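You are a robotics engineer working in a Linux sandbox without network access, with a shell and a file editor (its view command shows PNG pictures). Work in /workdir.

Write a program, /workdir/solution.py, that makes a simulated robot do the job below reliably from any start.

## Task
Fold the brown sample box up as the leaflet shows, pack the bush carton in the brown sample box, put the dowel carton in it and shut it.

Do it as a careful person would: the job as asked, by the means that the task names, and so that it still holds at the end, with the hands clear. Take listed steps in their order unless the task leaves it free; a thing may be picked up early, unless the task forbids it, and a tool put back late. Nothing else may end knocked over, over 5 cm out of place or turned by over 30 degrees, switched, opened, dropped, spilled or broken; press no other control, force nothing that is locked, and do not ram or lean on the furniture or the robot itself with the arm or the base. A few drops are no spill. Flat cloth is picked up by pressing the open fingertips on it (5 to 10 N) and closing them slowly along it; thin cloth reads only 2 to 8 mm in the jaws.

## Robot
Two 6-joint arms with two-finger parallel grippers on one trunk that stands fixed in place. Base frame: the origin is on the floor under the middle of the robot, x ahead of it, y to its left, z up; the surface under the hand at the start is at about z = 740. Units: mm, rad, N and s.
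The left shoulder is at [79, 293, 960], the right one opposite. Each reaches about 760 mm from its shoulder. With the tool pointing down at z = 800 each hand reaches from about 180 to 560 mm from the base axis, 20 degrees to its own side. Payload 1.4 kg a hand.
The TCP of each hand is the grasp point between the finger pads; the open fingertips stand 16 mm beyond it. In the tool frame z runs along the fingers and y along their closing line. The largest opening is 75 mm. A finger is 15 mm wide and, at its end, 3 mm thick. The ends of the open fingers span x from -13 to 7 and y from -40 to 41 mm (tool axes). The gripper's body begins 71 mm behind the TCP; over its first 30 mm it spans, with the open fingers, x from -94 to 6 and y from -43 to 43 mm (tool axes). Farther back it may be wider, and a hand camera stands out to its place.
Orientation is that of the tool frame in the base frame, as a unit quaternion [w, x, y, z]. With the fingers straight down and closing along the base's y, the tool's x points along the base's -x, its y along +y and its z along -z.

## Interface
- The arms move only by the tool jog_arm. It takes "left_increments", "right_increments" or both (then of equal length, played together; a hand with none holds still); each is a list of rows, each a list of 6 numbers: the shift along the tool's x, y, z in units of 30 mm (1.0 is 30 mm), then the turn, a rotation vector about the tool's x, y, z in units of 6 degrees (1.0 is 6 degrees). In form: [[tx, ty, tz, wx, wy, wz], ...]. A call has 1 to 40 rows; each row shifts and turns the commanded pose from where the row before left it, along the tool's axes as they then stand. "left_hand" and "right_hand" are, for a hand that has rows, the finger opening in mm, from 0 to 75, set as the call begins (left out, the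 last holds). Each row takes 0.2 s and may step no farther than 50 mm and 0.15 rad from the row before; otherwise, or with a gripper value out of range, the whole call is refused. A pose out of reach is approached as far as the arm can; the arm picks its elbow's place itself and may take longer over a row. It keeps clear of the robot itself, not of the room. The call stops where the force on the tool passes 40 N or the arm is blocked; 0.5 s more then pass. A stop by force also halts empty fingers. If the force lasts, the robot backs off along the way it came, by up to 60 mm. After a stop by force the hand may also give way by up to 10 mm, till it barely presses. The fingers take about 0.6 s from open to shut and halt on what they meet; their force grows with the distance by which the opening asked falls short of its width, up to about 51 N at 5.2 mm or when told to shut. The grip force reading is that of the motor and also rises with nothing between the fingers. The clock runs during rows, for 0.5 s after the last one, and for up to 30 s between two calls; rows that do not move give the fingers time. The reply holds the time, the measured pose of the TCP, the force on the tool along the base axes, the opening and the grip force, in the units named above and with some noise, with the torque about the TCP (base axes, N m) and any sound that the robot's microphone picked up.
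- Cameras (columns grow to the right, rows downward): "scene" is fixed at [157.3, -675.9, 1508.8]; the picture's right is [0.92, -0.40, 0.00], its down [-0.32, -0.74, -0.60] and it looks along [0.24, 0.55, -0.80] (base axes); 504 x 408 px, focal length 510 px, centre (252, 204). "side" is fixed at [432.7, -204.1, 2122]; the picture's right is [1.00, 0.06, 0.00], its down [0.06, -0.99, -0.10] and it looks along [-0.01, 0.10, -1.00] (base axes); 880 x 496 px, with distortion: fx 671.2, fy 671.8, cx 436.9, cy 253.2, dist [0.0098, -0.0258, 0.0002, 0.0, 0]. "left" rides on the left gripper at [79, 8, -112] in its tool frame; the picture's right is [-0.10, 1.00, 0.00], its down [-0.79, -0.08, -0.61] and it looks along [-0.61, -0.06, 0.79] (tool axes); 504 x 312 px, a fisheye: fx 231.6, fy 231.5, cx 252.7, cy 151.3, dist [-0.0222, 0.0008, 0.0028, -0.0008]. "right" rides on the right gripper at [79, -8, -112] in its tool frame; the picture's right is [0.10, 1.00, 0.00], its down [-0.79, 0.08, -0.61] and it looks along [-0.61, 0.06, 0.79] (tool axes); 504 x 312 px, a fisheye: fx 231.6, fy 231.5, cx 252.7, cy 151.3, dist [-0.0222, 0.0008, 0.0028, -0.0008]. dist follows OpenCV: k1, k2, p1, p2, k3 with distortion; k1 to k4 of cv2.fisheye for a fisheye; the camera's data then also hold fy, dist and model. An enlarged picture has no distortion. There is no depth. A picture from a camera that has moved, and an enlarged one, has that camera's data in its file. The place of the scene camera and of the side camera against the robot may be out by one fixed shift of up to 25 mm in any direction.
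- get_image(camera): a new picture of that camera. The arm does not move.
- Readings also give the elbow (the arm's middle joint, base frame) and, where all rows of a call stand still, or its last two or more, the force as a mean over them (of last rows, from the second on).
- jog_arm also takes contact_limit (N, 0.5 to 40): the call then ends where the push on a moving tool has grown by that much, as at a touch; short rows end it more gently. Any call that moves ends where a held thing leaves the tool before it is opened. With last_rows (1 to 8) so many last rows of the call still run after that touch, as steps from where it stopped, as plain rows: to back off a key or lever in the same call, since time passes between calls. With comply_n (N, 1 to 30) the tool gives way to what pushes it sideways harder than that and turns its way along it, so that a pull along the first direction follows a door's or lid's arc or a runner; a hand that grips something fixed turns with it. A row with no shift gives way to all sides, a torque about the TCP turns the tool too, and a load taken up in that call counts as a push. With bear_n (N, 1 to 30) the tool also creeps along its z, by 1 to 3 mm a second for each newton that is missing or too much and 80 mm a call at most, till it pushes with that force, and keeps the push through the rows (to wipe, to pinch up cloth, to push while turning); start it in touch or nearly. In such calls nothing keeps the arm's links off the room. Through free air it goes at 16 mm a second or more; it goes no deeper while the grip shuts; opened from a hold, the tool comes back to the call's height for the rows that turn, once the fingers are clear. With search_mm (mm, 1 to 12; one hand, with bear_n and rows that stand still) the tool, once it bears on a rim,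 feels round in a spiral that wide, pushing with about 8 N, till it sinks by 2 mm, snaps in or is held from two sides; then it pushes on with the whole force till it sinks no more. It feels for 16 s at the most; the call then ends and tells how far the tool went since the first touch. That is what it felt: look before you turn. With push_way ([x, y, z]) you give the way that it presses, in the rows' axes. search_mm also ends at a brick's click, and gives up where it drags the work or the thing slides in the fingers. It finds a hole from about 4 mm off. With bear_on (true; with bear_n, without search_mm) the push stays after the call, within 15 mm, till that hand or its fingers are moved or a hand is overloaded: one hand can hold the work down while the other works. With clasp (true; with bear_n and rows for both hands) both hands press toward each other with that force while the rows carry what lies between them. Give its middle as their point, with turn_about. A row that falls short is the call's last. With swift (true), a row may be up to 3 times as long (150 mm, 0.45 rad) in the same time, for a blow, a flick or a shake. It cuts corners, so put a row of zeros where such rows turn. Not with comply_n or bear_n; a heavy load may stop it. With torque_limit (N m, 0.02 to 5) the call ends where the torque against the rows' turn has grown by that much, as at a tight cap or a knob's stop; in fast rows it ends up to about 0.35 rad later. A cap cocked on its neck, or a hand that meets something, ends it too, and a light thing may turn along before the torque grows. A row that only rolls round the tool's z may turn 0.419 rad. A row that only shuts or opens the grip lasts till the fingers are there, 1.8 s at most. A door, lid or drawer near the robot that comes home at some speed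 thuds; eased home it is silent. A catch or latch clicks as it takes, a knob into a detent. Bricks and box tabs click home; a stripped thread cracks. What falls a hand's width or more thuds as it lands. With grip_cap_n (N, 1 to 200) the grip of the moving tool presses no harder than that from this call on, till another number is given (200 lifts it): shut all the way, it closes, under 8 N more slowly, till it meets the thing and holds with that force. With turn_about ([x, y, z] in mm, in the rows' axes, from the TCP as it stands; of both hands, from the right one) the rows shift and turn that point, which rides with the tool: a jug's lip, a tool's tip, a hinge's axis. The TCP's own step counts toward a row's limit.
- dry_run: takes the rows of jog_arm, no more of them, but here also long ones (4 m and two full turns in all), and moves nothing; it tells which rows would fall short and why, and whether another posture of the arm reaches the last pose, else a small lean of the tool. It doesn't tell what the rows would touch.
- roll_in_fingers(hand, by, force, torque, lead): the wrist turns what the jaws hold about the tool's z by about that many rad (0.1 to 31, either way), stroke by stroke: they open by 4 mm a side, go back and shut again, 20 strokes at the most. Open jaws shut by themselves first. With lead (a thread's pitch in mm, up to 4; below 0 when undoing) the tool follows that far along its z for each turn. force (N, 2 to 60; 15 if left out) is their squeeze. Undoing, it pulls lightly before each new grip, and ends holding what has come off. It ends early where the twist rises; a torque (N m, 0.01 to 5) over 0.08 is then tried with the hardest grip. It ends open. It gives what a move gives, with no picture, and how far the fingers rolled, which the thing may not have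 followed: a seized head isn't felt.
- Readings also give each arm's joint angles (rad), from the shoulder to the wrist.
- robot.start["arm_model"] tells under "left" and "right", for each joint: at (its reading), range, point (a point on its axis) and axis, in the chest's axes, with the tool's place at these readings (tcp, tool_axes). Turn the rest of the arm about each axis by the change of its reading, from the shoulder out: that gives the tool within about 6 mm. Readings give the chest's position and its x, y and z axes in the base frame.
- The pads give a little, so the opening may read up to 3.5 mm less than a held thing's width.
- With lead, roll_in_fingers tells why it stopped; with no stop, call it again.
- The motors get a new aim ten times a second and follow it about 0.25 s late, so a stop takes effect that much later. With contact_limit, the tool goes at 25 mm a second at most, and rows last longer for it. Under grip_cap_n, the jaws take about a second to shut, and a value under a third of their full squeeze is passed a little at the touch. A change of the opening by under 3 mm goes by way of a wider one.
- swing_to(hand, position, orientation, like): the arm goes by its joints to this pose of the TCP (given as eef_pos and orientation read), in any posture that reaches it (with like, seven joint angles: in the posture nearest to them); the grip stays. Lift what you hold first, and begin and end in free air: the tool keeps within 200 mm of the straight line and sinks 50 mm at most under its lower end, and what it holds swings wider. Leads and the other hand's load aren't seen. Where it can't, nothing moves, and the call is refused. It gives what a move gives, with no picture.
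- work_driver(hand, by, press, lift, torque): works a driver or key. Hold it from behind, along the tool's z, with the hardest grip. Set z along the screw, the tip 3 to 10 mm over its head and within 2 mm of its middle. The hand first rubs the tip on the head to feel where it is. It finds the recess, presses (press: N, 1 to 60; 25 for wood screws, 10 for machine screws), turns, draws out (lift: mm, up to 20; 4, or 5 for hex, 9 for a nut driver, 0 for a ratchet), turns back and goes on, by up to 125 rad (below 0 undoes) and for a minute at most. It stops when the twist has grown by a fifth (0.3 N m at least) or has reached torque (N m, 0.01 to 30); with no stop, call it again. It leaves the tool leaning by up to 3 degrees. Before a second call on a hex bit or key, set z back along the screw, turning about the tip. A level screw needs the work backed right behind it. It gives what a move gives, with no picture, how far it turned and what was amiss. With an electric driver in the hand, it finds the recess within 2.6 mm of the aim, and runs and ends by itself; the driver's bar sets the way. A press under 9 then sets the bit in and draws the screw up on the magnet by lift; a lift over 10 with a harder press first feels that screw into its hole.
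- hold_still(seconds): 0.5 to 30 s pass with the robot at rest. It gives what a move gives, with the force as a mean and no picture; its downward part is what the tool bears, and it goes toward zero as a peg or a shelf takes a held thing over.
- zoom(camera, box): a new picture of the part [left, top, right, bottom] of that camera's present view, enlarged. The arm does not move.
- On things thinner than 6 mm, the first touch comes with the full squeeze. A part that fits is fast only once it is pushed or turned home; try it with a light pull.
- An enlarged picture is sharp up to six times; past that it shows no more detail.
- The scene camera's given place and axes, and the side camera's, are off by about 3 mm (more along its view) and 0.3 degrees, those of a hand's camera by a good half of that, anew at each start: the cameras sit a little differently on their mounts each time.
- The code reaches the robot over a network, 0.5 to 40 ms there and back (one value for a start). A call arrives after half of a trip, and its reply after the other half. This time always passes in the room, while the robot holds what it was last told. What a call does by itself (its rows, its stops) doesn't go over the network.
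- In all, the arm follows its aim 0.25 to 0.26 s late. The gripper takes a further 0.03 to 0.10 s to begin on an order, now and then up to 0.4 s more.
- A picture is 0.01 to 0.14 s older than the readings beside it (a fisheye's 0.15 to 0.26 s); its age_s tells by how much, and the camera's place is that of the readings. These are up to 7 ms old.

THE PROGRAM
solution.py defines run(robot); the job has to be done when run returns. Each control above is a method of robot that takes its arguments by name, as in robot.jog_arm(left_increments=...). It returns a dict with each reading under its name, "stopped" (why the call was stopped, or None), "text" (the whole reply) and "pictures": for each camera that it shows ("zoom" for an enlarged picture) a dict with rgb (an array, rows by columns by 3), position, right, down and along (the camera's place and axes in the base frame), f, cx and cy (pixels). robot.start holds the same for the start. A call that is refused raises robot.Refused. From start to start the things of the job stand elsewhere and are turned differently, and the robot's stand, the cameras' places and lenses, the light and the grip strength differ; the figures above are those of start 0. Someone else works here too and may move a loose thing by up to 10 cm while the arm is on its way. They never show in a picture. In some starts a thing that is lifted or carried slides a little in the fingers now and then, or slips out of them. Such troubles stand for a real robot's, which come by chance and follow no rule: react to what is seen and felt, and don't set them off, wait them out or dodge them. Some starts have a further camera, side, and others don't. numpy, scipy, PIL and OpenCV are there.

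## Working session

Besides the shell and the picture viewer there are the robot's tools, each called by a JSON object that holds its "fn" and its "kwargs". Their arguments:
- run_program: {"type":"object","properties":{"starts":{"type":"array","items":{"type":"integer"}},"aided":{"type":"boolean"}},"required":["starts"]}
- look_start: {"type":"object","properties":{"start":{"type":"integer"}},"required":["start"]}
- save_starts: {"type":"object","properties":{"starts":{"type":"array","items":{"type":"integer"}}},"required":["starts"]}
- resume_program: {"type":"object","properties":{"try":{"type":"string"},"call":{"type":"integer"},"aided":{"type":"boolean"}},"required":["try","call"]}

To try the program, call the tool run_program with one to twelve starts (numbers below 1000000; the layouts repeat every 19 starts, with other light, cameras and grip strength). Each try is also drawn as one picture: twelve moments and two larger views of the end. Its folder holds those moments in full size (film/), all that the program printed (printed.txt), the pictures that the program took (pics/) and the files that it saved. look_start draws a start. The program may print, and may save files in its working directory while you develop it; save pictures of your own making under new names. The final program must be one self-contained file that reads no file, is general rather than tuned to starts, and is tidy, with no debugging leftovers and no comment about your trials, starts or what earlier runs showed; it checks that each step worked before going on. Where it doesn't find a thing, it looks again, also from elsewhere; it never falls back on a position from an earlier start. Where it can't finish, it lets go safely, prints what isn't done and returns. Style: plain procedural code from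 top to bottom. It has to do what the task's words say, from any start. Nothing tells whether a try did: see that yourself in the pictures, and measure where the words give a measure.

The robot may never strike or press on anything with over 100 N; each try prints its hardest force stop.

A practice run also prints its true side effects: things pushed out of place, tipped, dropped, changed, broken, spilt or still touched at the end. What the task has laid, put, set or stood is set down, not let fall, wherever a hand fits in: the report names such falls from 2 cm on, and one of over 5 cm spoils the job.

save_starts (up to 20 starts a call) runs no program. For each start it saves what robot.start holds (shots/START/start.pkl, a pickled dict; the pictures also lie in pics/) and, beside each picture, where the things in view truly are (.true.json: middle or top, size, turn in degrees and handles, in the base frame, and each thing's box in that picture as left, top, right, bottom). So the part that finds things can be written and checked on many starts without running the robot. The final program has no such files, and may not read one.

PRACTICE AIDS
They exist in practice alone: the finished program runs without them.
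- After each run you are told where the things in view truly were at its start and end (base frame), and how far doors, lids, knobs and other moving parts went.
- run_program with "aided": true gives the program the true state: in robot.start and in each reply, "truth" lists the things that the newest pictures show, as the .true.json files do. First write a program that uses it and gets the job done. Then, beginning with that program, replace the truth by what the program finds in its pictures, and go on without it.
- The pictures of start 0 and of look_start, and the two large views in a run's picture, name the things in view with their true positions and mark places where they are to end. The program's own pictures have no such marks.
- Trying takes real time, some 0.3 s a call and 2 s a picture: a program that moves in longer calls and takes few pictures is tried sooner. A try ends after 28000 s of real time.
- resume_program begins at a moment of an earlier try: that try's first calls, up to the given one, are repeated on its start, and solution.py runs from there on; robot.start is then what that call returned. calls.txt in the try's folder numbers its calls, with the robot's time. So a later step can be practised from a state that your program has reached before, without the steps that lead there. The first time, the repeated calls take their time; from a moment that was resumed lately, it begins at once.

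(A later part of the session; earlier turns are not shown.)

View /workdir/dev/v/a.png

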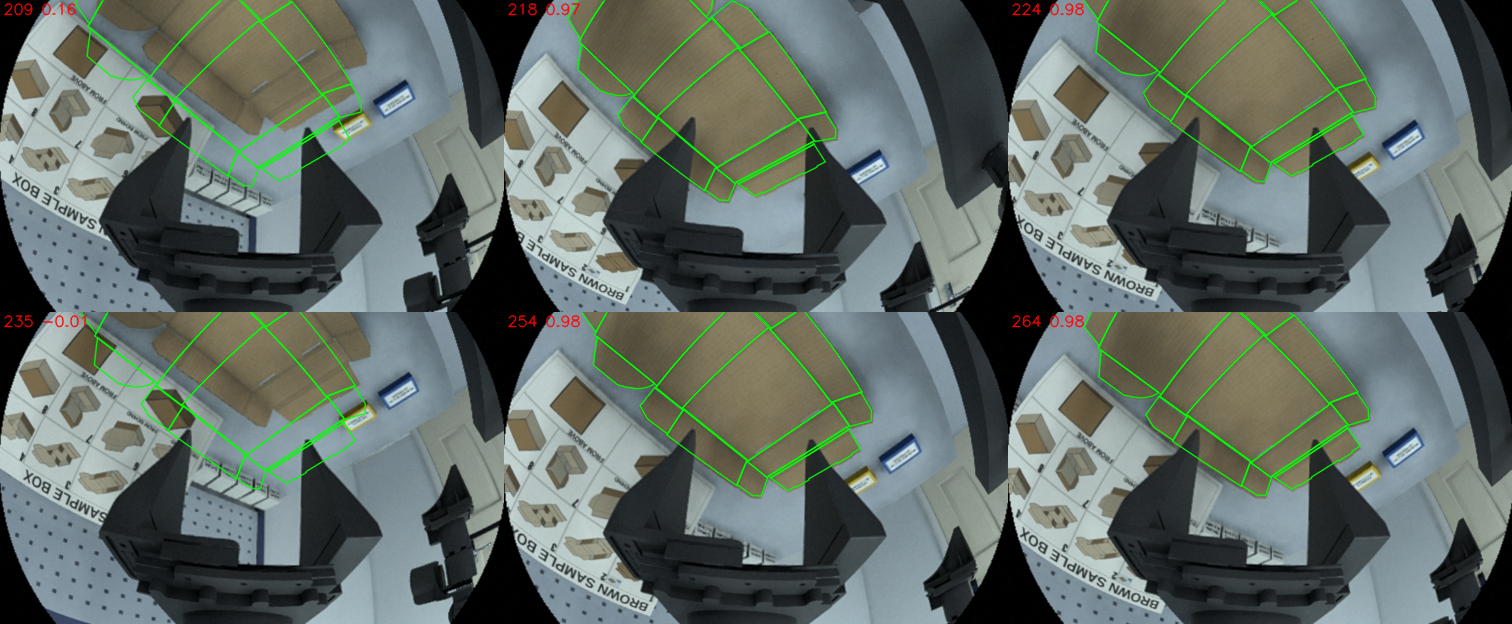

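```bash
cd /workdir; ls; cmp solution.py dev/keep/solution_082.py && echo same; wc -l solution.py; ls dev dev/parts dev/keep
```

```text
dev
pics
runs
shots
solution.py
start0
same
1662 solution.py
dev:
__pycache__
cal0.pkl
cal1.py
cal2.py
cal_0.pkl
coll.pkl
coll.py
cov.py
ed.py
fric.py
full.py
geo.py
keep
kin.py
le.py
lib.py
lifts.py
lt.py
m.py
mc.py
mock.py
mock2.py
mock3.py
off.py
ops.py
ortho0.py
parts
reach.py
reach2.py
relook.py
sh.py
sheet.py
show.py
sl.py
st.py
t1.py
t2.py
t3.py
t4.py
t5.py
t6.py
t7.py
t_ear.py
tr.py
true_poses.npy
um.py
v
vis0.py
viz.py
wrap.py

dev/keep:
parts_075
parts_080
parts_082
solution_076.py
solution_082.py

dev/parts:
a_base.py
b_vision.py
c_setup.py
d_fold.py
e_shut.py
z_run.py
```

```bash
cd /workdir/dev; wc -l parts/*; cat parts/a_base.py
```

```text
  443 parts/a_base.py
  246 parts/b_vision.py
  390 parts/c_setup.py
  335 parts/d_fold.py
  215 parts/e_shut.py
   40 parts/z_run.py
 1669 total
"""Fold the brown sample box, pack the bush carton and the dowel carton in it, and shut it.

Lengths are in mm, forces in N, hinge and tool angles in degrees, joint angles in rad.
The box frame lies on the table under the middle of the base: +y toward the lid, +x toward the robot.
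The steps are written for a lid that points to the robot's right. If it points to the left, readings
and orders are mirrored (S.side = -1), so that the hands swap their parts.
"""
import re
from itertools import accumulate, product
from types import SimpleNamespace

import cv2
import numpy as np
from scipy.optimize import least_squares
from scipy.spatial.transform import Rotation

S = SimpleNamespace()
TABLE = 740
HANDS = ('left', 'right')
OTHER = {'left': 'right', 'right': 'left'}
JOINTS = [0, 1, 3, 4, 5, 6]
STIFFNESS = np.array([80, 80, 80, 10, 10, 10.0])
TIP = (0, 0, 16)
CAMERA = (84, 0, -118)
FULL_GRIP = 200

# Spread of an arm's errors: joint zeros, place of its foot, sag, place and turn of its camera.
ARM_SPREAD = np.r_[[.015] * 3, [.045] * 3, [15] * 3, .0003, .001, .001, [.005] * 3, [1.5] * 3, [.003] * 3]

SIDES = ('near side', 'far side')
CARTONS = {'bush': (85, 48, 17), 'dowel': (75, 46, 17)}
SIDE = np.array([(91.5, -73.8), (146.8, -73.8), (146.8, 73.8), (91.5, 73.8)])
EAR = np.array([(94.6, 73.3), (144.8, 73.3), (144.8, 112.5), (135, 133.2), (94.6, 133.2)])
WING = np.array([(87, 138.2), (93.5, 139.8), (100.5, 143.3), (109, 150), (117, 158.3), (126, 172.5),
                 (134.2, 189.5), (134.2, 249.6), (87, 268.3)])


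def whole(half):
    """The outline whose half at +x is given."""
    return np.r_[half, np.array(half)[::-1] * (-1, 1)]


# The blank. name: (panel it hangs on, point on the crease, direction of the crease, outline)
PANELS = {
    'base': (None, (0, 0), (1, 0), whole([(91.5, -76.5), (91.5, 76.5)])),
    'near side': ('base', (91.5, 0), (0, -1), SIDE),
    'far side': ('base', (-91.5, 0), (0, 1), SIDE[::-1] * (-1, 1)),
    'near front ear': ('near side', (0, -73.3), (-1, 0), EAR[::-1] * (1, -1)),
    'far front ear': ('far side', (0, -73.3), (-1, 0), -EAR),
    'near back ear': ('near side', (0, 73.3), (1, 0), EAR),
    'far back ear': ('far side', (0, 73.3), (1, 0), EAR[::-1] * (-1, 1)),
    'front': ('base', (0, -76.5), (-1, 0), whole([(92.8, -132.2), (92.8, -76.5)])),
    'top': ('front', (0, -131.5), (-1, 0), whole([(88.7, -138.4), (88.7, -131.5)])),
    'inner': ('top', (0, -138.4), (-1, 0), whole([(33, -192.1), (34.7, -195), (65.8, -195), (67.5, -192.1),
                                                  (86, -192.1), (88.6, -138.4)])),
    'back': ('base', (0, 76.5), (1, 0), whole([(91.5, 76.5), (91.5, 132.2)])),
    'lid': ('back', (0, 131.7), (1, 0), whole([(87.7, 131.7), (87.7, 275)])),
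    'near wing': ('lid', (87, 0), (0, -1), WING),
    'far wing': ('lid', (-87, 0), (0, 1), WING[::-1] * (-1, 1)),
    'flap': ('lid', (0, 274.8), (1, 0), whole([(82.3, 274.8), (70.3, 321.5)])),
}


# ---------------------------------------------------------------- geometry

def pose(R=np.eye(3), p=(0, 0, 0)):
    T = np.eye(4)
    T[:3, :3], T[:3, 3] = R, p
    return T


def rot(vector):
    return cv2.Rodrigues(np.asarray(vector, float))[0]


def spin(x=0, y=0, z=0):
    return rot(np.radians([x, y, z]))


def rotvec(R):
    v = np.array([R[2, 1] - R[1, 2], R[0, 2] - R[2, 0], R[1, 0] - R[0, 1]]) / 2
    sine = np.linalg.norm(v)
    return v * np.arctan2(sine, (R[0, 0] + R[1, 1] + R[2, 2] - 1) / 2) / max(sine, 1e-12)


def inv(T):
    return pose(T[:3, :3].T, -T[:3, :3].T @ T[:3, 3])


def apply(T, points):
    return np.asarray(points, float) @ T[:3, :3].T + T[:3, 3]


def difference(A, B):
    """Shift and turn from pose A to pose B, in the axes of A."""
    D = inv(A) @ B
    return np.r_[D[:3, 3], rotvec(D[:3, :3])]


def between(A, B, t):
    d = difference(A, B) * t
    return A @ pose(rot(d[3:]), d[:3])


def raised(T, height):
    return pose(p=(0, 0, height)) @ T


def on_table(x, y, yaw):
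    return pose(spin(z=yaw), (x, y, TABLE))


def place_of(T):
    return np.array([T[0, 3], T[1, 3], np.degrees(np.arctan2(T[1, 0], T[0, 0])) % 360])


def hinge(axis, point, degrees):
    R = rot(np.radians(degrees) * np.asarray(axis))
    return pose(R, point - R @ point)


def panel_frames(angles):
    frames = {None: np.eye(4)}
    for name, (parent, point, axis, _) in PANELS.items():
        frames[name] = frames[parent]
        if angles.get(name):
            frames[name] = frames[parent] @ hinge((*axis, 0), (*point, 1.5), angles[name])
    return frames


def facing(azimuth, pitch=0, roll=0):
    """Fingers down and the camera toward this azimuth; with pitch > 0 the fingertips lead that way."""
    return spin(z=azimuth) @ spin(y=-pitch) @ spin(x=roll) @ np.diag([1, -1, -1])


def at(R, point, tip=TIP):
    """The tool pose that brings this point of the tool to that place."""
    return pose(R, point - R @ tip)


def push(T, force=(0, 0, 0), tip=TIP):
    """A waypoint: a tool pose, and the force (base axes) to exert at a point of the tool."""
    return T, np.r_[force, np.cross(T[:3, :3] @ tip, force) / 1000]


# ---------------------------------------------------------------- the arms

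def real(hand):
    return hand if S.side > 0 else OTHER[hand]


def mirrored(T):
    M = np.diag([1, S.side, 1, 1])
    return M @ T @ M


def reading(hand, name):
    return S.reply[f'{real(hand)}_{name}']


def read_pose(hand):
    R = Rotation.from_quat(np.roll(reading(hand, 'orientation'), -1)).as_matrix()
    return mirrored(pose(R, reading(hand, 'eef_pos')))


def load_arms(side):
    S.side = side
    S.arm, S.error, S.command, S.goal, S.joints, S.bias, S.settled = ({} for _ in range(7))
    for hand in HANDS:
        model = S.start['arm_model'][real(hand)]
        chest = np.array(S.start['chest position'])
        points = (np.array(model['point'])[JOINTS] + chest) * (1, side, 1)
        axes = np.array(model['axis'])[JOINTS] * (side, 1, side)
        axes /= np.linalg.norm(axes, axis=1, keepdims=True)
        twists = np.zeros((6, 4, 4))
        twists[:, :3, :3] = np.cross(np.eye(3), axes[:, None])
        twists[:, :3, 3] = np.cross(points, axes)
        u, _, vt = np.linalg.svd(np.array(model['tool_axes']).T)
        low, high = np.array(model['range'])[JOINTS].T
        S.arm[hand] = SimpleNamespace(at=np.array(model['at'])[JOINTS], low=low, high=high, points=points,
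                                      axes=axes, twists=twists, tool=mirrored(pose(u @ vt, model['tcp'] + chest)))
        S.error[hand] = np.zeros(21)
        restart(hand)


def forward(hand, q):
    """Tool pose, points on the joint axes, and the axes, by the robot's own model."""
    arm = S.arm[hand]
    d = (q - arm.at)[:, None, None]
    steps = np.eye(4) + np.sin(d) * arm.twists + (1 - np.cos(d)) * (arm.twists @ arm.twists)
    F = np.array(list(accumulate(steps, np.matmul)))
    R = F[:, :3, :3]
    return F[-1] @ arm.tool, (R @ arm.points[..., None])[..., 0] + F[:, :3, 3], (R @ arm.axes[..., None])[..., 0]


def jacobian(T, points, axes):
    return np.c_[np.cross(axes, T[:3, 3] - points), axes].T


def inverse(hand, goal, q):
    arm = S.arm[hand]
    weight = np.array([1, 1, 1, 200, 200, 200])
    for _ in range(40):
        T, points, axes = forward(hand, q)
        miss = weight * np.r_[goal[:3, 3] - T[:3, 3], rotvec(goal[:3, :3] @ T[:3, :3].T)]
        if np.linalg.norm(miss) < 0.05:
            break
        J = weight[:, None] * jacobian(T, points, axes)
        d = np.linalg.solve(J.T @ J + 25 * np.eye(6), J.T @ miss)
        q = q + d * min(1, 0.5 / abs(d).max())
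        q[[2, 4]] = np.clip(q, arm.low, arm.high)[[2, 4]]
        q[5] = (q[5] + np.pi) % (2 * np.pi) - np.pi
    return q, np.linalg.norm(miss)


def gravity(hand, q):
    """The torque that the arm's own weight puts on each joint."""
    T, points, axes = forward(hand, q)
    centres = np.r_[(points[1:5] + points[2:]) / 2, [apply(T, (-40, 0, -90))]]
    weights = np.triu(np.ones((6, 5)), -1) * (1.47, 0.98, 0.47, 0.4, 0.55) * 9.81
    lever = weights @ centres - weights.sum(1, keepdims=True) * points
    return (lever[:, 0] * axes[:, 1] - lever[:, 1] * axes[:, 0]) / 1000


def true_pose(hand, q, error=None):
    """Where the tool really is at these joint readings."""
    e = S.error[hand] if error is None else error
    return pose(p=e[6:9]) @ forward(hand, q + e[:6] + e[9:15] * gravity(hand, q))[0]


def solve(hand, goal, q):
    """Joint readings at which the tool really is at the goal, and by how much it falls short."""
    e, arm = S.error[hand], S.arm[hand]
    q, miss = inverse(hand, pose(p=-e[6:9]) @ goal, q + e[:6])
    q = q - e[:6] - e[9:15] * gravity(hand, q - e[:6])
    return q, miss + 200 * abs(q - np.clip(q, arm.low, arm.high)).sum()


def read_joints(hand):
    return inverse(hand, read_pose(hand), np.array(reading(hand, 'joint angles'))[JOINTS])[0]


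def where(hand):
    return true_pose(hand, read_joints(hand))


def restart(hand):
    """Go on from the measured pose, as the robot does after a stop."""
    S.command[hand], S.joints[hand] = read_pose(hand), read_joints(hand)
    S.goal[hand], S.bias[hand], S.settled[hand] = push(where(hand)), np.zeros(6), 0


def settle(hand):
    """The robot's commanded pose is not told, but in free air the readings scatter round it."""
    S.settled[hand] += 1
    S.command[hand] = between(S.command[hand], read_pose(hand), max(1 / S.settled[hand], 0.15))


def give(hand, q, wrench):
    """How far beyond q the soft joints must be sent so that the tool exerts this wrench."""
    return jacobian(*forward(hand, q)).T @ (wrench / (1000, 1000, 1000, 1, 1, 1)) / STIFFNESS


def trim(hand, share=1.0):
    """Add what the joints still lack to the orders that follow."""
    S.bias[hand] = S.bias[hand] + share * (S.joints[hand] - read_joints(hand))


def pieces(A, B, step, turn):
    d = difference(A, B)
    return int(np.ceil(max(1, np.linalg.norm(d[:3]) / step, np.degrees(np.linalg.norm(d[3:])) / turn)))


def waypoints(path):
    return [w if isinstance(w, tuple) else push(w) for w in (path if isinstance(path, list) else [path])]


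def refined(hand, path, step, turn):
    (A, a), rows = S.goal[hand], []
    for B, b in waypoints(path):
        n = max(pieces(A, B, step, turn), int(np.ceil(np.linalg.norm((b - a)[:3]) / 2)))
        rows += [(between(A, B, t), a + (b - a) * t) for t in np.arange(1, n + 1) / n]
        A, a = B, b
    return rows


def plan_rows(ways, slack):
    """For each row: its waypoint's number, and each hand's increments, command and joints."""
    rows, command, joints = [], dict(S.command), dict(S.joints)
    for k, goals in enumerate(zip(*ways.values())):
        aims = {}
        for hand, (T, wrench) in zip(ways, goals):
            joints[hand], miss = solve(hand, T, joints[hand])
            if miss > slack:
                raise RuntimeError(f'the {real(hand)} hand cannot reach its goal')
            q = joints[hand] + give(hand, joints[hand], wrench) + S.bias[hand]
            aims[hand] = forward(hand, np.clip(q, S.arm[hand].low + 0.01, S.arm[hand].high - 0.01))[0]
        for left in range(max(pieces(command[hand], aims[hand], 48, 8.4) for hand in ways), 0, -1):
            row = {}
            for hand in ways:
                T = between(command[hand], aims[hand], 1 / left)
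                d = difference(mirrored(command[hand]), mirrored(T))
                row[hand] = (np.r_[d[:3] / 30, np.degrees(d[3:]) / 6].tolist(), T, joints[hand])
                command[hand] = T
            rows.append((k, row))
    return rows


def play(ways, options, slack):
    """Send the rows. Where the robot stops, return the waypoint's number and the reason."""
    rows = plan_rows(ways, slack)
    for first in range(0, len(rows), 40):
        part = rows[first:first + 40]
        orders = {f'{real(hand)}_increments': [row[hand][0] for _, row in part] for hand in ways}
        S.reply = S.robot.jog_arm(**orders, **options)
        k, row = part[-1]
        for hand in ways:
            (_, S.command[hand], S.joints[hand]), S.goal[hand] = row[hand], ways[hand][k]
        if S.reply['stopped']:
            number = re.search(r'row (\d+)', S.reply['stopped'])
            return part[min(int(number[1]), len(part)) - 1 if number else -1][0], S.reply['stopped']
        if 'out of reach' in S.reply['text']:
            return k, 'a row fell short'
    return None


def take_stop(reason):
    """After a stop both arms go on from where they are. Card that slides in the fingers stops them harmlessly."""
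    bias = dict(S.bias)
    for hand in HANDS:
        restart(hand)
    if 'left the tool' not in reason:
        raise RuntimeError(reason)
    S.bias = bias


def move(paths, grip=None, cap=None, step=25, turn=7, still=0, slack=3):
    """Move each hand through its waypoints; the fingers begin to move as the call begins."""
    ways = {hand: refined(hand, path, step, turn) for hand, path in paths.items()}
    options = {f'{real(hand)}_hand': float(np.clip(w, 0, 75)) for hand, w in (grip or {}).items()}
    if cap:
        options['grip_cap_n'] = cap
    for _ in range(4):
        n = max(map(len, ways.values())) + still
        ways = {hand: way + way[-1:] * (n - len(way)) for hand, way in ways.items()}
        stop = play(ways, options, slack)
        if not stop:
            return
        ways = {hand: ways[hand][stop[0]:] if hand in ways else [S.goal[hand]] for hand in HANDS}
        still = 0
        take_stop(stop[1])
    raise RuntimeError(stop[1])


def fingers(hand, width, cap=None):
    """Open or shut the fingers with the arms at rest."""
    orders = {f'{real(hand)}_increments': [[0] * 6], f'{real(hand)}_hand': float(np.clip(width, 0, 75))}
    S.reply = S.robot.jog_arm(**orders, **({'grip_cap_n': cap} if cap else {}))
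    if S.reply['stopped']:
        goals = dict(S.goal)
        take_stop(S.reply['stopped'])
        move(goals)


def wait(seconds):
    S.reply = S.robot.hold_still(seconds=seconds)


def off_shoulder(hand, T):
    """The pose, shifted outward as far as the camera needs to swing past the arm's own shoulder."""
    outward = (apply(T, CAMERA) - S.arm[hand].points[0]) * (1, 1, 0)
    return pose(p=outward * max(0, 115 / np.linalg.norm(outward) - 1)) @ T


def travel(goals, grip=None, still=0):
    """Through free air by the joints, never under the straight line's height, with the grip cap lifted."""
    paths = {}
    for hand, goal in goals.items():
        q0, z0 = S.joints[hand], S.goal[hand][0][2, 3]
        q1, miss = solve(hand, goal, solve(hand, goal, q0)[0])
        if miss > 1:
            q1 = solve(hand, goal, solve(hand, goal, S.arm[hand].at)[0])[0]
        n = int(np.ceil(abs(q1 - q0).max() / 0.12))
        poses = [(true_pose(hand, q0 + (q1 - q0) * k / n), z0 + (goal[2, 3] - z0) * k / n) for k in range(1, n)]
        paths[hand] = [off_shoulder(hand, raised(T, max(0, z - T[2, 3]))) for T, z in poses] + [goal]
    move(paths, grip, FULL_GRIP if grip else None, step=45, turn=8.2, still=still, slack=12)
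    for hand in goals:
        settle(hand)


def homeward(hand, point):
    """The azimuth from this point to the hand's shoulder."""
    d = S.arm[hand].points[0] - point
    return np.degrees(np.arctan2(d[1], d[0]))


def span(hand, point):
    return np.linalg.norm((S.arm[hand].points[0] - point)[:2])


def leaning(hand, point, lean, twist=0):
    """Fingertips on this point, the hand leaning toward its shoulder."""
    return at(facing(homeward(hand, point), -lean) @ spin(z=-twist), point)


def spheres(hand, q):
    """Centres and radii of spheres round the gripper's body, its camera and the arm."""
    T, points, _ = forward(hand, q)
    body = [(x, y, -86, 16) for x in (-79, -56, -32, -9) for y in (-28, 0, 28)]
    body += [(-45, 0, z, 32) for z in (-125, -145, -165)] + [(*CAMERA, 22)]
    body = np.array(body + [(x, 0, -123, 10) for x in range(0, 70, 15)], float)
    links = np.r_[np.linspace(points[4], points[3], 4), np.linspace(points[3], points[2], 9)]
    return np.r_[apply(T, body[:, :3]), links], np.r_[body[:, 3], [42] * 4, [34] * 9]


def margin(hand, path, alone=False):
    """About how many mm there are to spare on these waypoints: to joint limits, robot, table and other hand."""
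    arm, q, spare = S.arm[hand], S.joints[hand], []
    others, their_radii = spheres(OTHER[hand], S.joints[OTHER[hand]])
    for T, wrench in waypoints(path):
        q, miss = solve(hand, T, solve(hand, T, q)[0])
        if miss > 1:
            return -100 - miss
        sent = q + give(hand, q, wrench)
        centres, radii = spheres(hand, sent)
        beside_trunk = abs(centres[:, 2] - 830) < 40 + radii
        spare += [200 * min(*(np.minimum(q, sent) - arm.low), *(arm.high - np.maximum(q, sent))) - 10,
                  np.min((centres[:, 0] - radii)[beside_trunk], initial=999) - 190]
        centres, radii = spheres(hand, q)
        spare.append((centres[:, 2] - radii).min() - TABLE + 5)
        if not alone:
            spare.append((np.linalg.norm(centres[:, None] - others, axis=2) - radii[:, None] - their_radii).min() - 28)
    return min(spare)


def choose(hand, path, options, enough=8, alone=False):
    """The first of the options whose path(*option) has enough margin, else the best; and that margin."""
    tried = []
    for option in options:
        tried.append((margin(hand, path(*option), alone), option))
        if tried[-1][0] >= enough:
            break
    return max(tried, key=lambda t: t[0])[::-1]
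```

```bash
cd /workdir/dev; cat parts/b_vision.py
```

```text
# ---------------------------------------------------------------- seeing

def snap(hand):
    """A picture of the hand's camera. tint is 0 for grey and 0.5 for card; each carton's paint is 1 in its own map.
    card is 1 on card, -1 on the table, and 0 on what may hide the box: dark things and the cartons."""
    lens = S.robot.get_image(camera=real(hand))['pictures'][real(hand)]
    rgb = cv2.GaussianBlur(lens['rgb'].astype('f4'), (0, 0), 0.7) + 6
    hues, light = np.log(rgb) @ np.float32([[1, -0.6], [0, 1], [-1, -0.4]]), rgb.mean(-1)
    tint, yellow = cv2.split(hues - S.grey.setdefault(real(hand), np.median(hues[light > np.median(light)], 0)))
    bright = light > 0.5 * np.percentile(light, 85)
    paint = {'bush': -tint / 0.8, 'dowel': np.minimum(yellow / 0.28, tint)}
    card = ((abs(tint - 0.52) < 0.27) & (yellow < 0.08)).astype('f4') - (bright & (abs(tint + 0.05) < 0.25))
    for image in paint.values():
        for contour in cv2.findContours(np.uint8(image > 0.6), cv2.RETR_EXTERNAL, cv2.CHAIN_APPROX_SIMPLE)[0]:
            hull = cv2.convexHull(contour)
            if 200 < cv2.contourArea(hull) < 20000:
                cv2.polylines(cv2.fillConvexPoly(card, hull, 0), [hull], True, 0, 5)
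    u, _, vt = np.linalg.svd(np.array([lens['right'], lens['down'], lens['along']]).T)
    mount = inv(read_pose(hand)) @ np.diag([1, S.side, 1, 1]) @ pose(u @ vt, lens['position'])
    return SimpleNamespace(hand=hand, lens=lens, tint=tint, card=card, paint=paint, mount=mount,
                           joints=read_joints(hand))


def eye(view, error=None):
    e = S.error[view.hand] if error is None else error
    return true_pose(view.hand, view.joints, e) @ view.mount @ pose(rot(e[18:]), e[15:18])


def pixels(view, points):
    """Where points, given in the camera's frame, lie in its fisheye picture."""
    lens = view.lens
    r = np.hypot(points[..., 0], points[..., 1]) + 1e-9
    t = np.arctan2(r, points[..., 2])
    scale = t * np.polyval([*lens['dist'][::-1], 1], np.minimum(t * t, 2.5)) / r
    return points[..., :2] * scale[..., None] * (lens['f'], lens['fy']) + (lens['cx'] - 0.5, lens['cy'] - 0.5)


def sample(image, places):
    return cv2.remap(image, places.astype('f4'), None, cv2.INTER_LINEAR)


def onto_table(camera, points):
    """Where the rays from the camera through these points meet the table."""
    c = camera[:3, 3]
    return c[:2] + (points[..., :2] - c[:2]) * (c[2] - TABLE) / np.maximum(c[2] - points[..., 2:], 5)


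def plan_view(view, image, centre, size, cell):
    """The picture as it falls on a square of the table; rows run along y."""
    ticks = (np.arange(size) - size // 2) * cell
    x, y = np.meshgrid(centre[0] + ticks, centre[1] + ticks)
    return sample(image, pixels(view, apply(inv(eye(view)), np.stack([x, y, np.full(x.shape, TABLE)], -1))))


def rim(name):
    """Points along a panel's outline, in the middle of the card, and the outward direction at each."""
    points, outward = [], []
    outline = PANELS[name][3]
    for a, b in zip(outline, np.roll(outline, -1, 0)):
        n = int(np.ceil(np.linalg.norm(b - a) / 5))
        points += [(*p, 1.5) for p in np.linspace(a, b, n, endpoint=False)]
        outward += [(0, 0, 0)] + [np.r_[b[1] - a[1], a[0] - b[0], 0] / np.linalg.norm(b - a)] * (n - 1)
    return np.array(points), np.array(outward)


RIMS = {name: rim(name) for name in PANELS}


def silhouette(project, angles, shape):
    """The box drawn with a function that takes points of the box frame to pixels."""
    mask = np.zeros(shape, 'f4')
    frames = panel_frames(angles)
    for name, (points, _) in RIMS.items():
        for face in project(apply(frames[name], points + [[(0, 0, -1.5)], [(0, 0, 1.5)]])):
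            cv2.fillPoly(mask, [np.round(np.clip(face, -2000, 2000) * 8).astype('i4')], 1, shift=3)
    return mask


def drawn(view, M, angles):
    """The silhouette in the picture, M being the box's pose in the camera's frame."""
    return silhouette(lambda p: pixels(view, apply(M, p)), angles, view.card.shape)


def agreement(view, M, angles):
    """The share of the box's silhouette that is card in the picture, less the share that is not,
    and less the card that juts out of it."""
    mask = np.uint8(drawn(view, M, angles))
    card = cv2.morphologyEx(np.uint8(view.card > 0.5), cv2.MORPH_OPEN, np.ones((3, 3)))
    patches = cv2.connectedComponents(card | mask)[1]
    jutting = np.isin(patches, np.unique(patches[mask > 0])) & (card > cv2.dilate(mask, np.ones((7, 7))))
    inside = view.card[mask > 0]
    return (inside.sum() - 1.5 * jutting.sum()) / (abs(inside).sum() + 200)


def search(view, place, angles, shift, turns):
    """The best match of the box's silhouette within this shift and these turns of a place."""
    cell, half, reach = 5, 75, int(shift / 5)
    seen = plan_view(view, view.card, place, 2 * (half + reach) + 1, cell)
    camera, found = eye(view), []
    for turn in turns:
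        box = on_table(place[0], place[1], place[2] + turn)
        mask = silhouette(lambda p: (onto_table(camera, apply(box, p)) - place[:2]) / cell + half, angles,
                          (2 * half + 1,) * 2)
        scores = cv2.matchTemplate(seen, 2 * mask - cv2.dilate(mask, np.ones((11, 11))), cv2.TM_CCORR)
        _, score, _, spot = cv2.minMaxLoc(scores)
        found.append((score, *(place[:2] + (np.array(spot) - reach) * cell), place[2] + turn))
    return np.array(max(found)[1:])


def find_edges(view, M, angles, reach):
    """For each panel: points of its outline, where the picture shows them, and the edge's normal there."""
    mask, frames, edges = drawn(view, M, angles), panel_frames(angles), {}
    steps = np.arange(-reach - 3, reach + 3.01, 0.5)
    for name, (points, outward) in RIMS.items():
        def place(p):
            return pixels(view, apply(M @ frames[name], p))
        middle = place(points)
        normal = (place(points + np.cross(outward, (0, 0, 1))) - middle)[:, ::-1] * (1, -1)
        normal *= np.sign(((place(points + outward) - middle) * normal).sum(1, keepdims=True))
        normal /= np.linalg.norm(normal, axis=1, keepdims=True) + 1e-9
        face = np.sign(((place(points + (0, 0, 1)) - middle) * normal).sum(1, keepdims=True))
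        points = points + face * (0, 0, 1.5)
        line = place(points)[:, None] + normal[:, None] * steps[:, None]
        tint, card, model = (sample(image, line) for image in (view.tint, view.card, mask))
        drop = (tint[:, 3:-9] - tint[:, 9:-3]) * ((card[:, :-12] > 0.5) & (card[:, 12:] < -0.5))
        weight = (drop * np.exp(-(steps[6:-6] / reach) ** 2 / 2))
        weight = drop ** 2 * (abs(np.arange(drop.shape[1]) - weight.argmax(1)[:, None]) <= 2)
        offset = weight @ steps[6:-6] / (weight.sum(1) + 1e-9)
        free = (model[:, (steps >= 2) & (steps <= 5)].max(1) < 0.5) & outward.any(1)
        good = free & (drop.max(1) > 0.2) & (abs(offset) < reach - 0.5)
        if good.any():
            edges[name] = points[good], (place(points) + normal * offset[:, None])[good], normal[good]
    return edges


def fit_edges(view, model, spread, reaches):
    """Fit the unknowns of model(x) -> (box in the camera's frame, angles) to the edges in the picture."""
    x = np.zeros(len(spread))
    for reach in reaches:
        edges = find_edges(view, *model(x * spread), reach)

        def misses(x):
            M, angles = model(x * spread)
            frames = panel_frames(angles)
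            return np.concatenate([((pixels(view, apply(M @ frames[name], p)) - seen) * normal).sum(1)
                                   for name, (p, seen, normal) in edges.items()] + [x])
        fit = least_squares(misses, x, loss='soft_l1', f_scale=reach / 8, max_nfev=8)
        x = fit.x
    count = (abs(fit.fun[:-len(x)]) < 1).sum()
    covariance = np.linalg.inv(fit.jac.T @ fit.jac + np.eye(len(x))) * np.outer(spread, spread)
    return x * spread, covariance, count


def sighting(view, place):
    """The camera's pose in the flat blank's frame, its weights, and the number of edge points that fit."""
    rough = inv(on_table(*place)) @ eye(view)

    def model(x):
        return inv(rough @ pose(rot(x[3:]), x[:3])), {}
    x, covariance, count = fit_edges(view, model, np.array([25, 25, 25, 0.07, 0.07, 0.07]), (16, 10, 6, 3, 3))
    covariance += np.diag([0.4] * 3 + [0.002] * 3) ** 2
    return inv(model(x)[0]), np.linalg.cholesky(np.linalg.inv(covariance)).T, count


def calibrate(sets):
    """Fit both arms' errors to sets of sightings, each set with the blank in one place. Returns the last place."""
    middle = {hand: solve(hand, pose(facing(180), (350, y, 800)), S.joints[hand])[0]
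              for hand, y in zip(HANDS, (200, -200))}

    def unpack(x):
        return (dict(zip(HANDS, x[:42].reshape(2, 21) * ARM_SPREAD)),
                x[42:].reshape(-1, 3) * (10, 10, 2) + [place for place, _ in sets])

    def misses(x):
        errors, places = unpack(x)
        parts = [x[:42], x[42:] / 5]
        for hand, q in middle.items():
            parts.append((true_pose(hand, q, errors[hand]) - forward(hand, q)[0])[:3, 3] / (4, 6, 3))
        for place, (_, sightings) in zip(places, sets):
            parts += [weights @ difference(on_table(*place) @ camera, eye(view, errors[view.hand]))
                      for view, camera, weights in sightings]
        return np.concatenate(parts)
    fit = least_squares(misses, np.zeros(42 + 3 * len(sets)), max_nfev=10)
    fit = least_squares(misses, fit.x, loss='soft_l1', f_scale=2, max_nfev=6)
    S.error, places = unpack(fit.x)
    for hand in HANDS:
        S.goal[hand] = push(true_pose(hand, S.joints[hand]))
    return places[-1]


def measure_box(view, angles, unsure, shift, turns):
    """Fit the box's place and hinge angles to a picture, beginning with these angles. Also gives the agreement."""
    place, camera, expected, angles = search(view, S.place, angles, shift, turns), eye(view), angles, dict(angles)
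    M = inv(camera) @ on_table(*place)
    for name in unsure:
        def score(a):
            return (drawn(view, M, {**angles, name: a}) * view.card).sum() - 3 * abs(a - expected[name])
        angles[name] = max([angles[name], *range(0, 112, 6)], key=score)
    names = [name for name in PANELS if angles[name] or name in unsure]
    spread = np.r_[[0.4] * 3, [0.003] * 3, 15, 15, 4, [8 if name in unsure else 1.5 for name in names]]

    def model(x):
        return (inv(camera @ pose(rot(x[3:6]), x[:3])) @ on_table(*place + x[6:9]),
                {**angles, **{name: angles[name] + d for name, d in zip(names, x[9:])}})
    x, _, count = fit_edges(view, model, spread, (10, 6, 3))
    return agreement(view, *model(x)) if count >= 40 else 0, place + x[6:9], model(x)[1]


def look(hand, *unsure):
    """Find the box from where the hand is. The angles of the panels named may be far from what is expected."""
    view = snap(hand)
    fits = [measure_box(view, S.angles, unsure, 25, (0, -3, 3))]
    if fits[0][0] < 0.88:
        fits.append(measure_box(view, S.angles, unsure, 130, range(-36, 37, 4)))
    if unsure and max(fit[0] for fit in fits) < 0.88:
        fits += [measure_box(view, {**S.angles, **dict(zip(unsure, guess))}, unsure, 130, range(-12, 13, 4))
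                 for guess in product((0, 30, 60, 90), repeat=min(2, len(unsure)))]
    score, place, angles = max(fits, key=lambda fit: fit[0])
    if score > 0.82:
        S.place = place
        S.angles.update({name: angles[name] for name in unsure})
    return score > 0.82


def find_carton(view, name, centre, radius, misfit):
    """The carton's place on the table within this radius of a point, or None. misfit is an angle of view."""
    cell, camera = radius / 120, eye(view)
    paint = plan_view(view, view.paint[name], centre, 241, cell)
    blobs = [cv2.morphologyEx(np.uint8(paint > level), cv2.MORPH_CLOSE, np.ones((5, 5))) for level in (0.36, 0.18)]
    corners = (np.indices((2, 2, 2)).reshape(3, -1).T - (0.5, 0.5, 0)) * CARTONS[name]
    turns = np.linspace(0, 2 * np.pi, 36, endpoint=False)
    directions = np.array([np.cos(turns), np.sin(turns)])
    found = []
    for contour in [c for blob in blobs for c in cv2.findContours(blob, cv2.RETR_EXTERNAL, cv2.CHAIN_APPROX_NONE)[0]]:
        if 800 < cv2.contourArea(cv2.convexHull(contour)) * cell ** 2 < 12000:
            points = (contour[:, 0] - 120) * cell + centre[:2]
            extent = (points @ directions).max(0) + cell / 3

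            def misses(place):
                return (onto_table(camera, apply(on_table(*place), corners)) @ directions).max(0) - extent
            for yaw in (0, 60, 120):
                fit = least_squares(misses, (*points.mean(0), yaw), loss='soft_l1', max_nfev=15)
                distance = np.linalg.norm((*fit.x[:2], TABLE) - camera[:3, 3])
                if fit.x[0] > 220:
                    found.append(((fit.fun.std() + abs(fit.fun.mean()) / 2) / distance, *fit.x))
    return np.array(min(found)[1:]) if found and min(found)[0] < misfit else None
```

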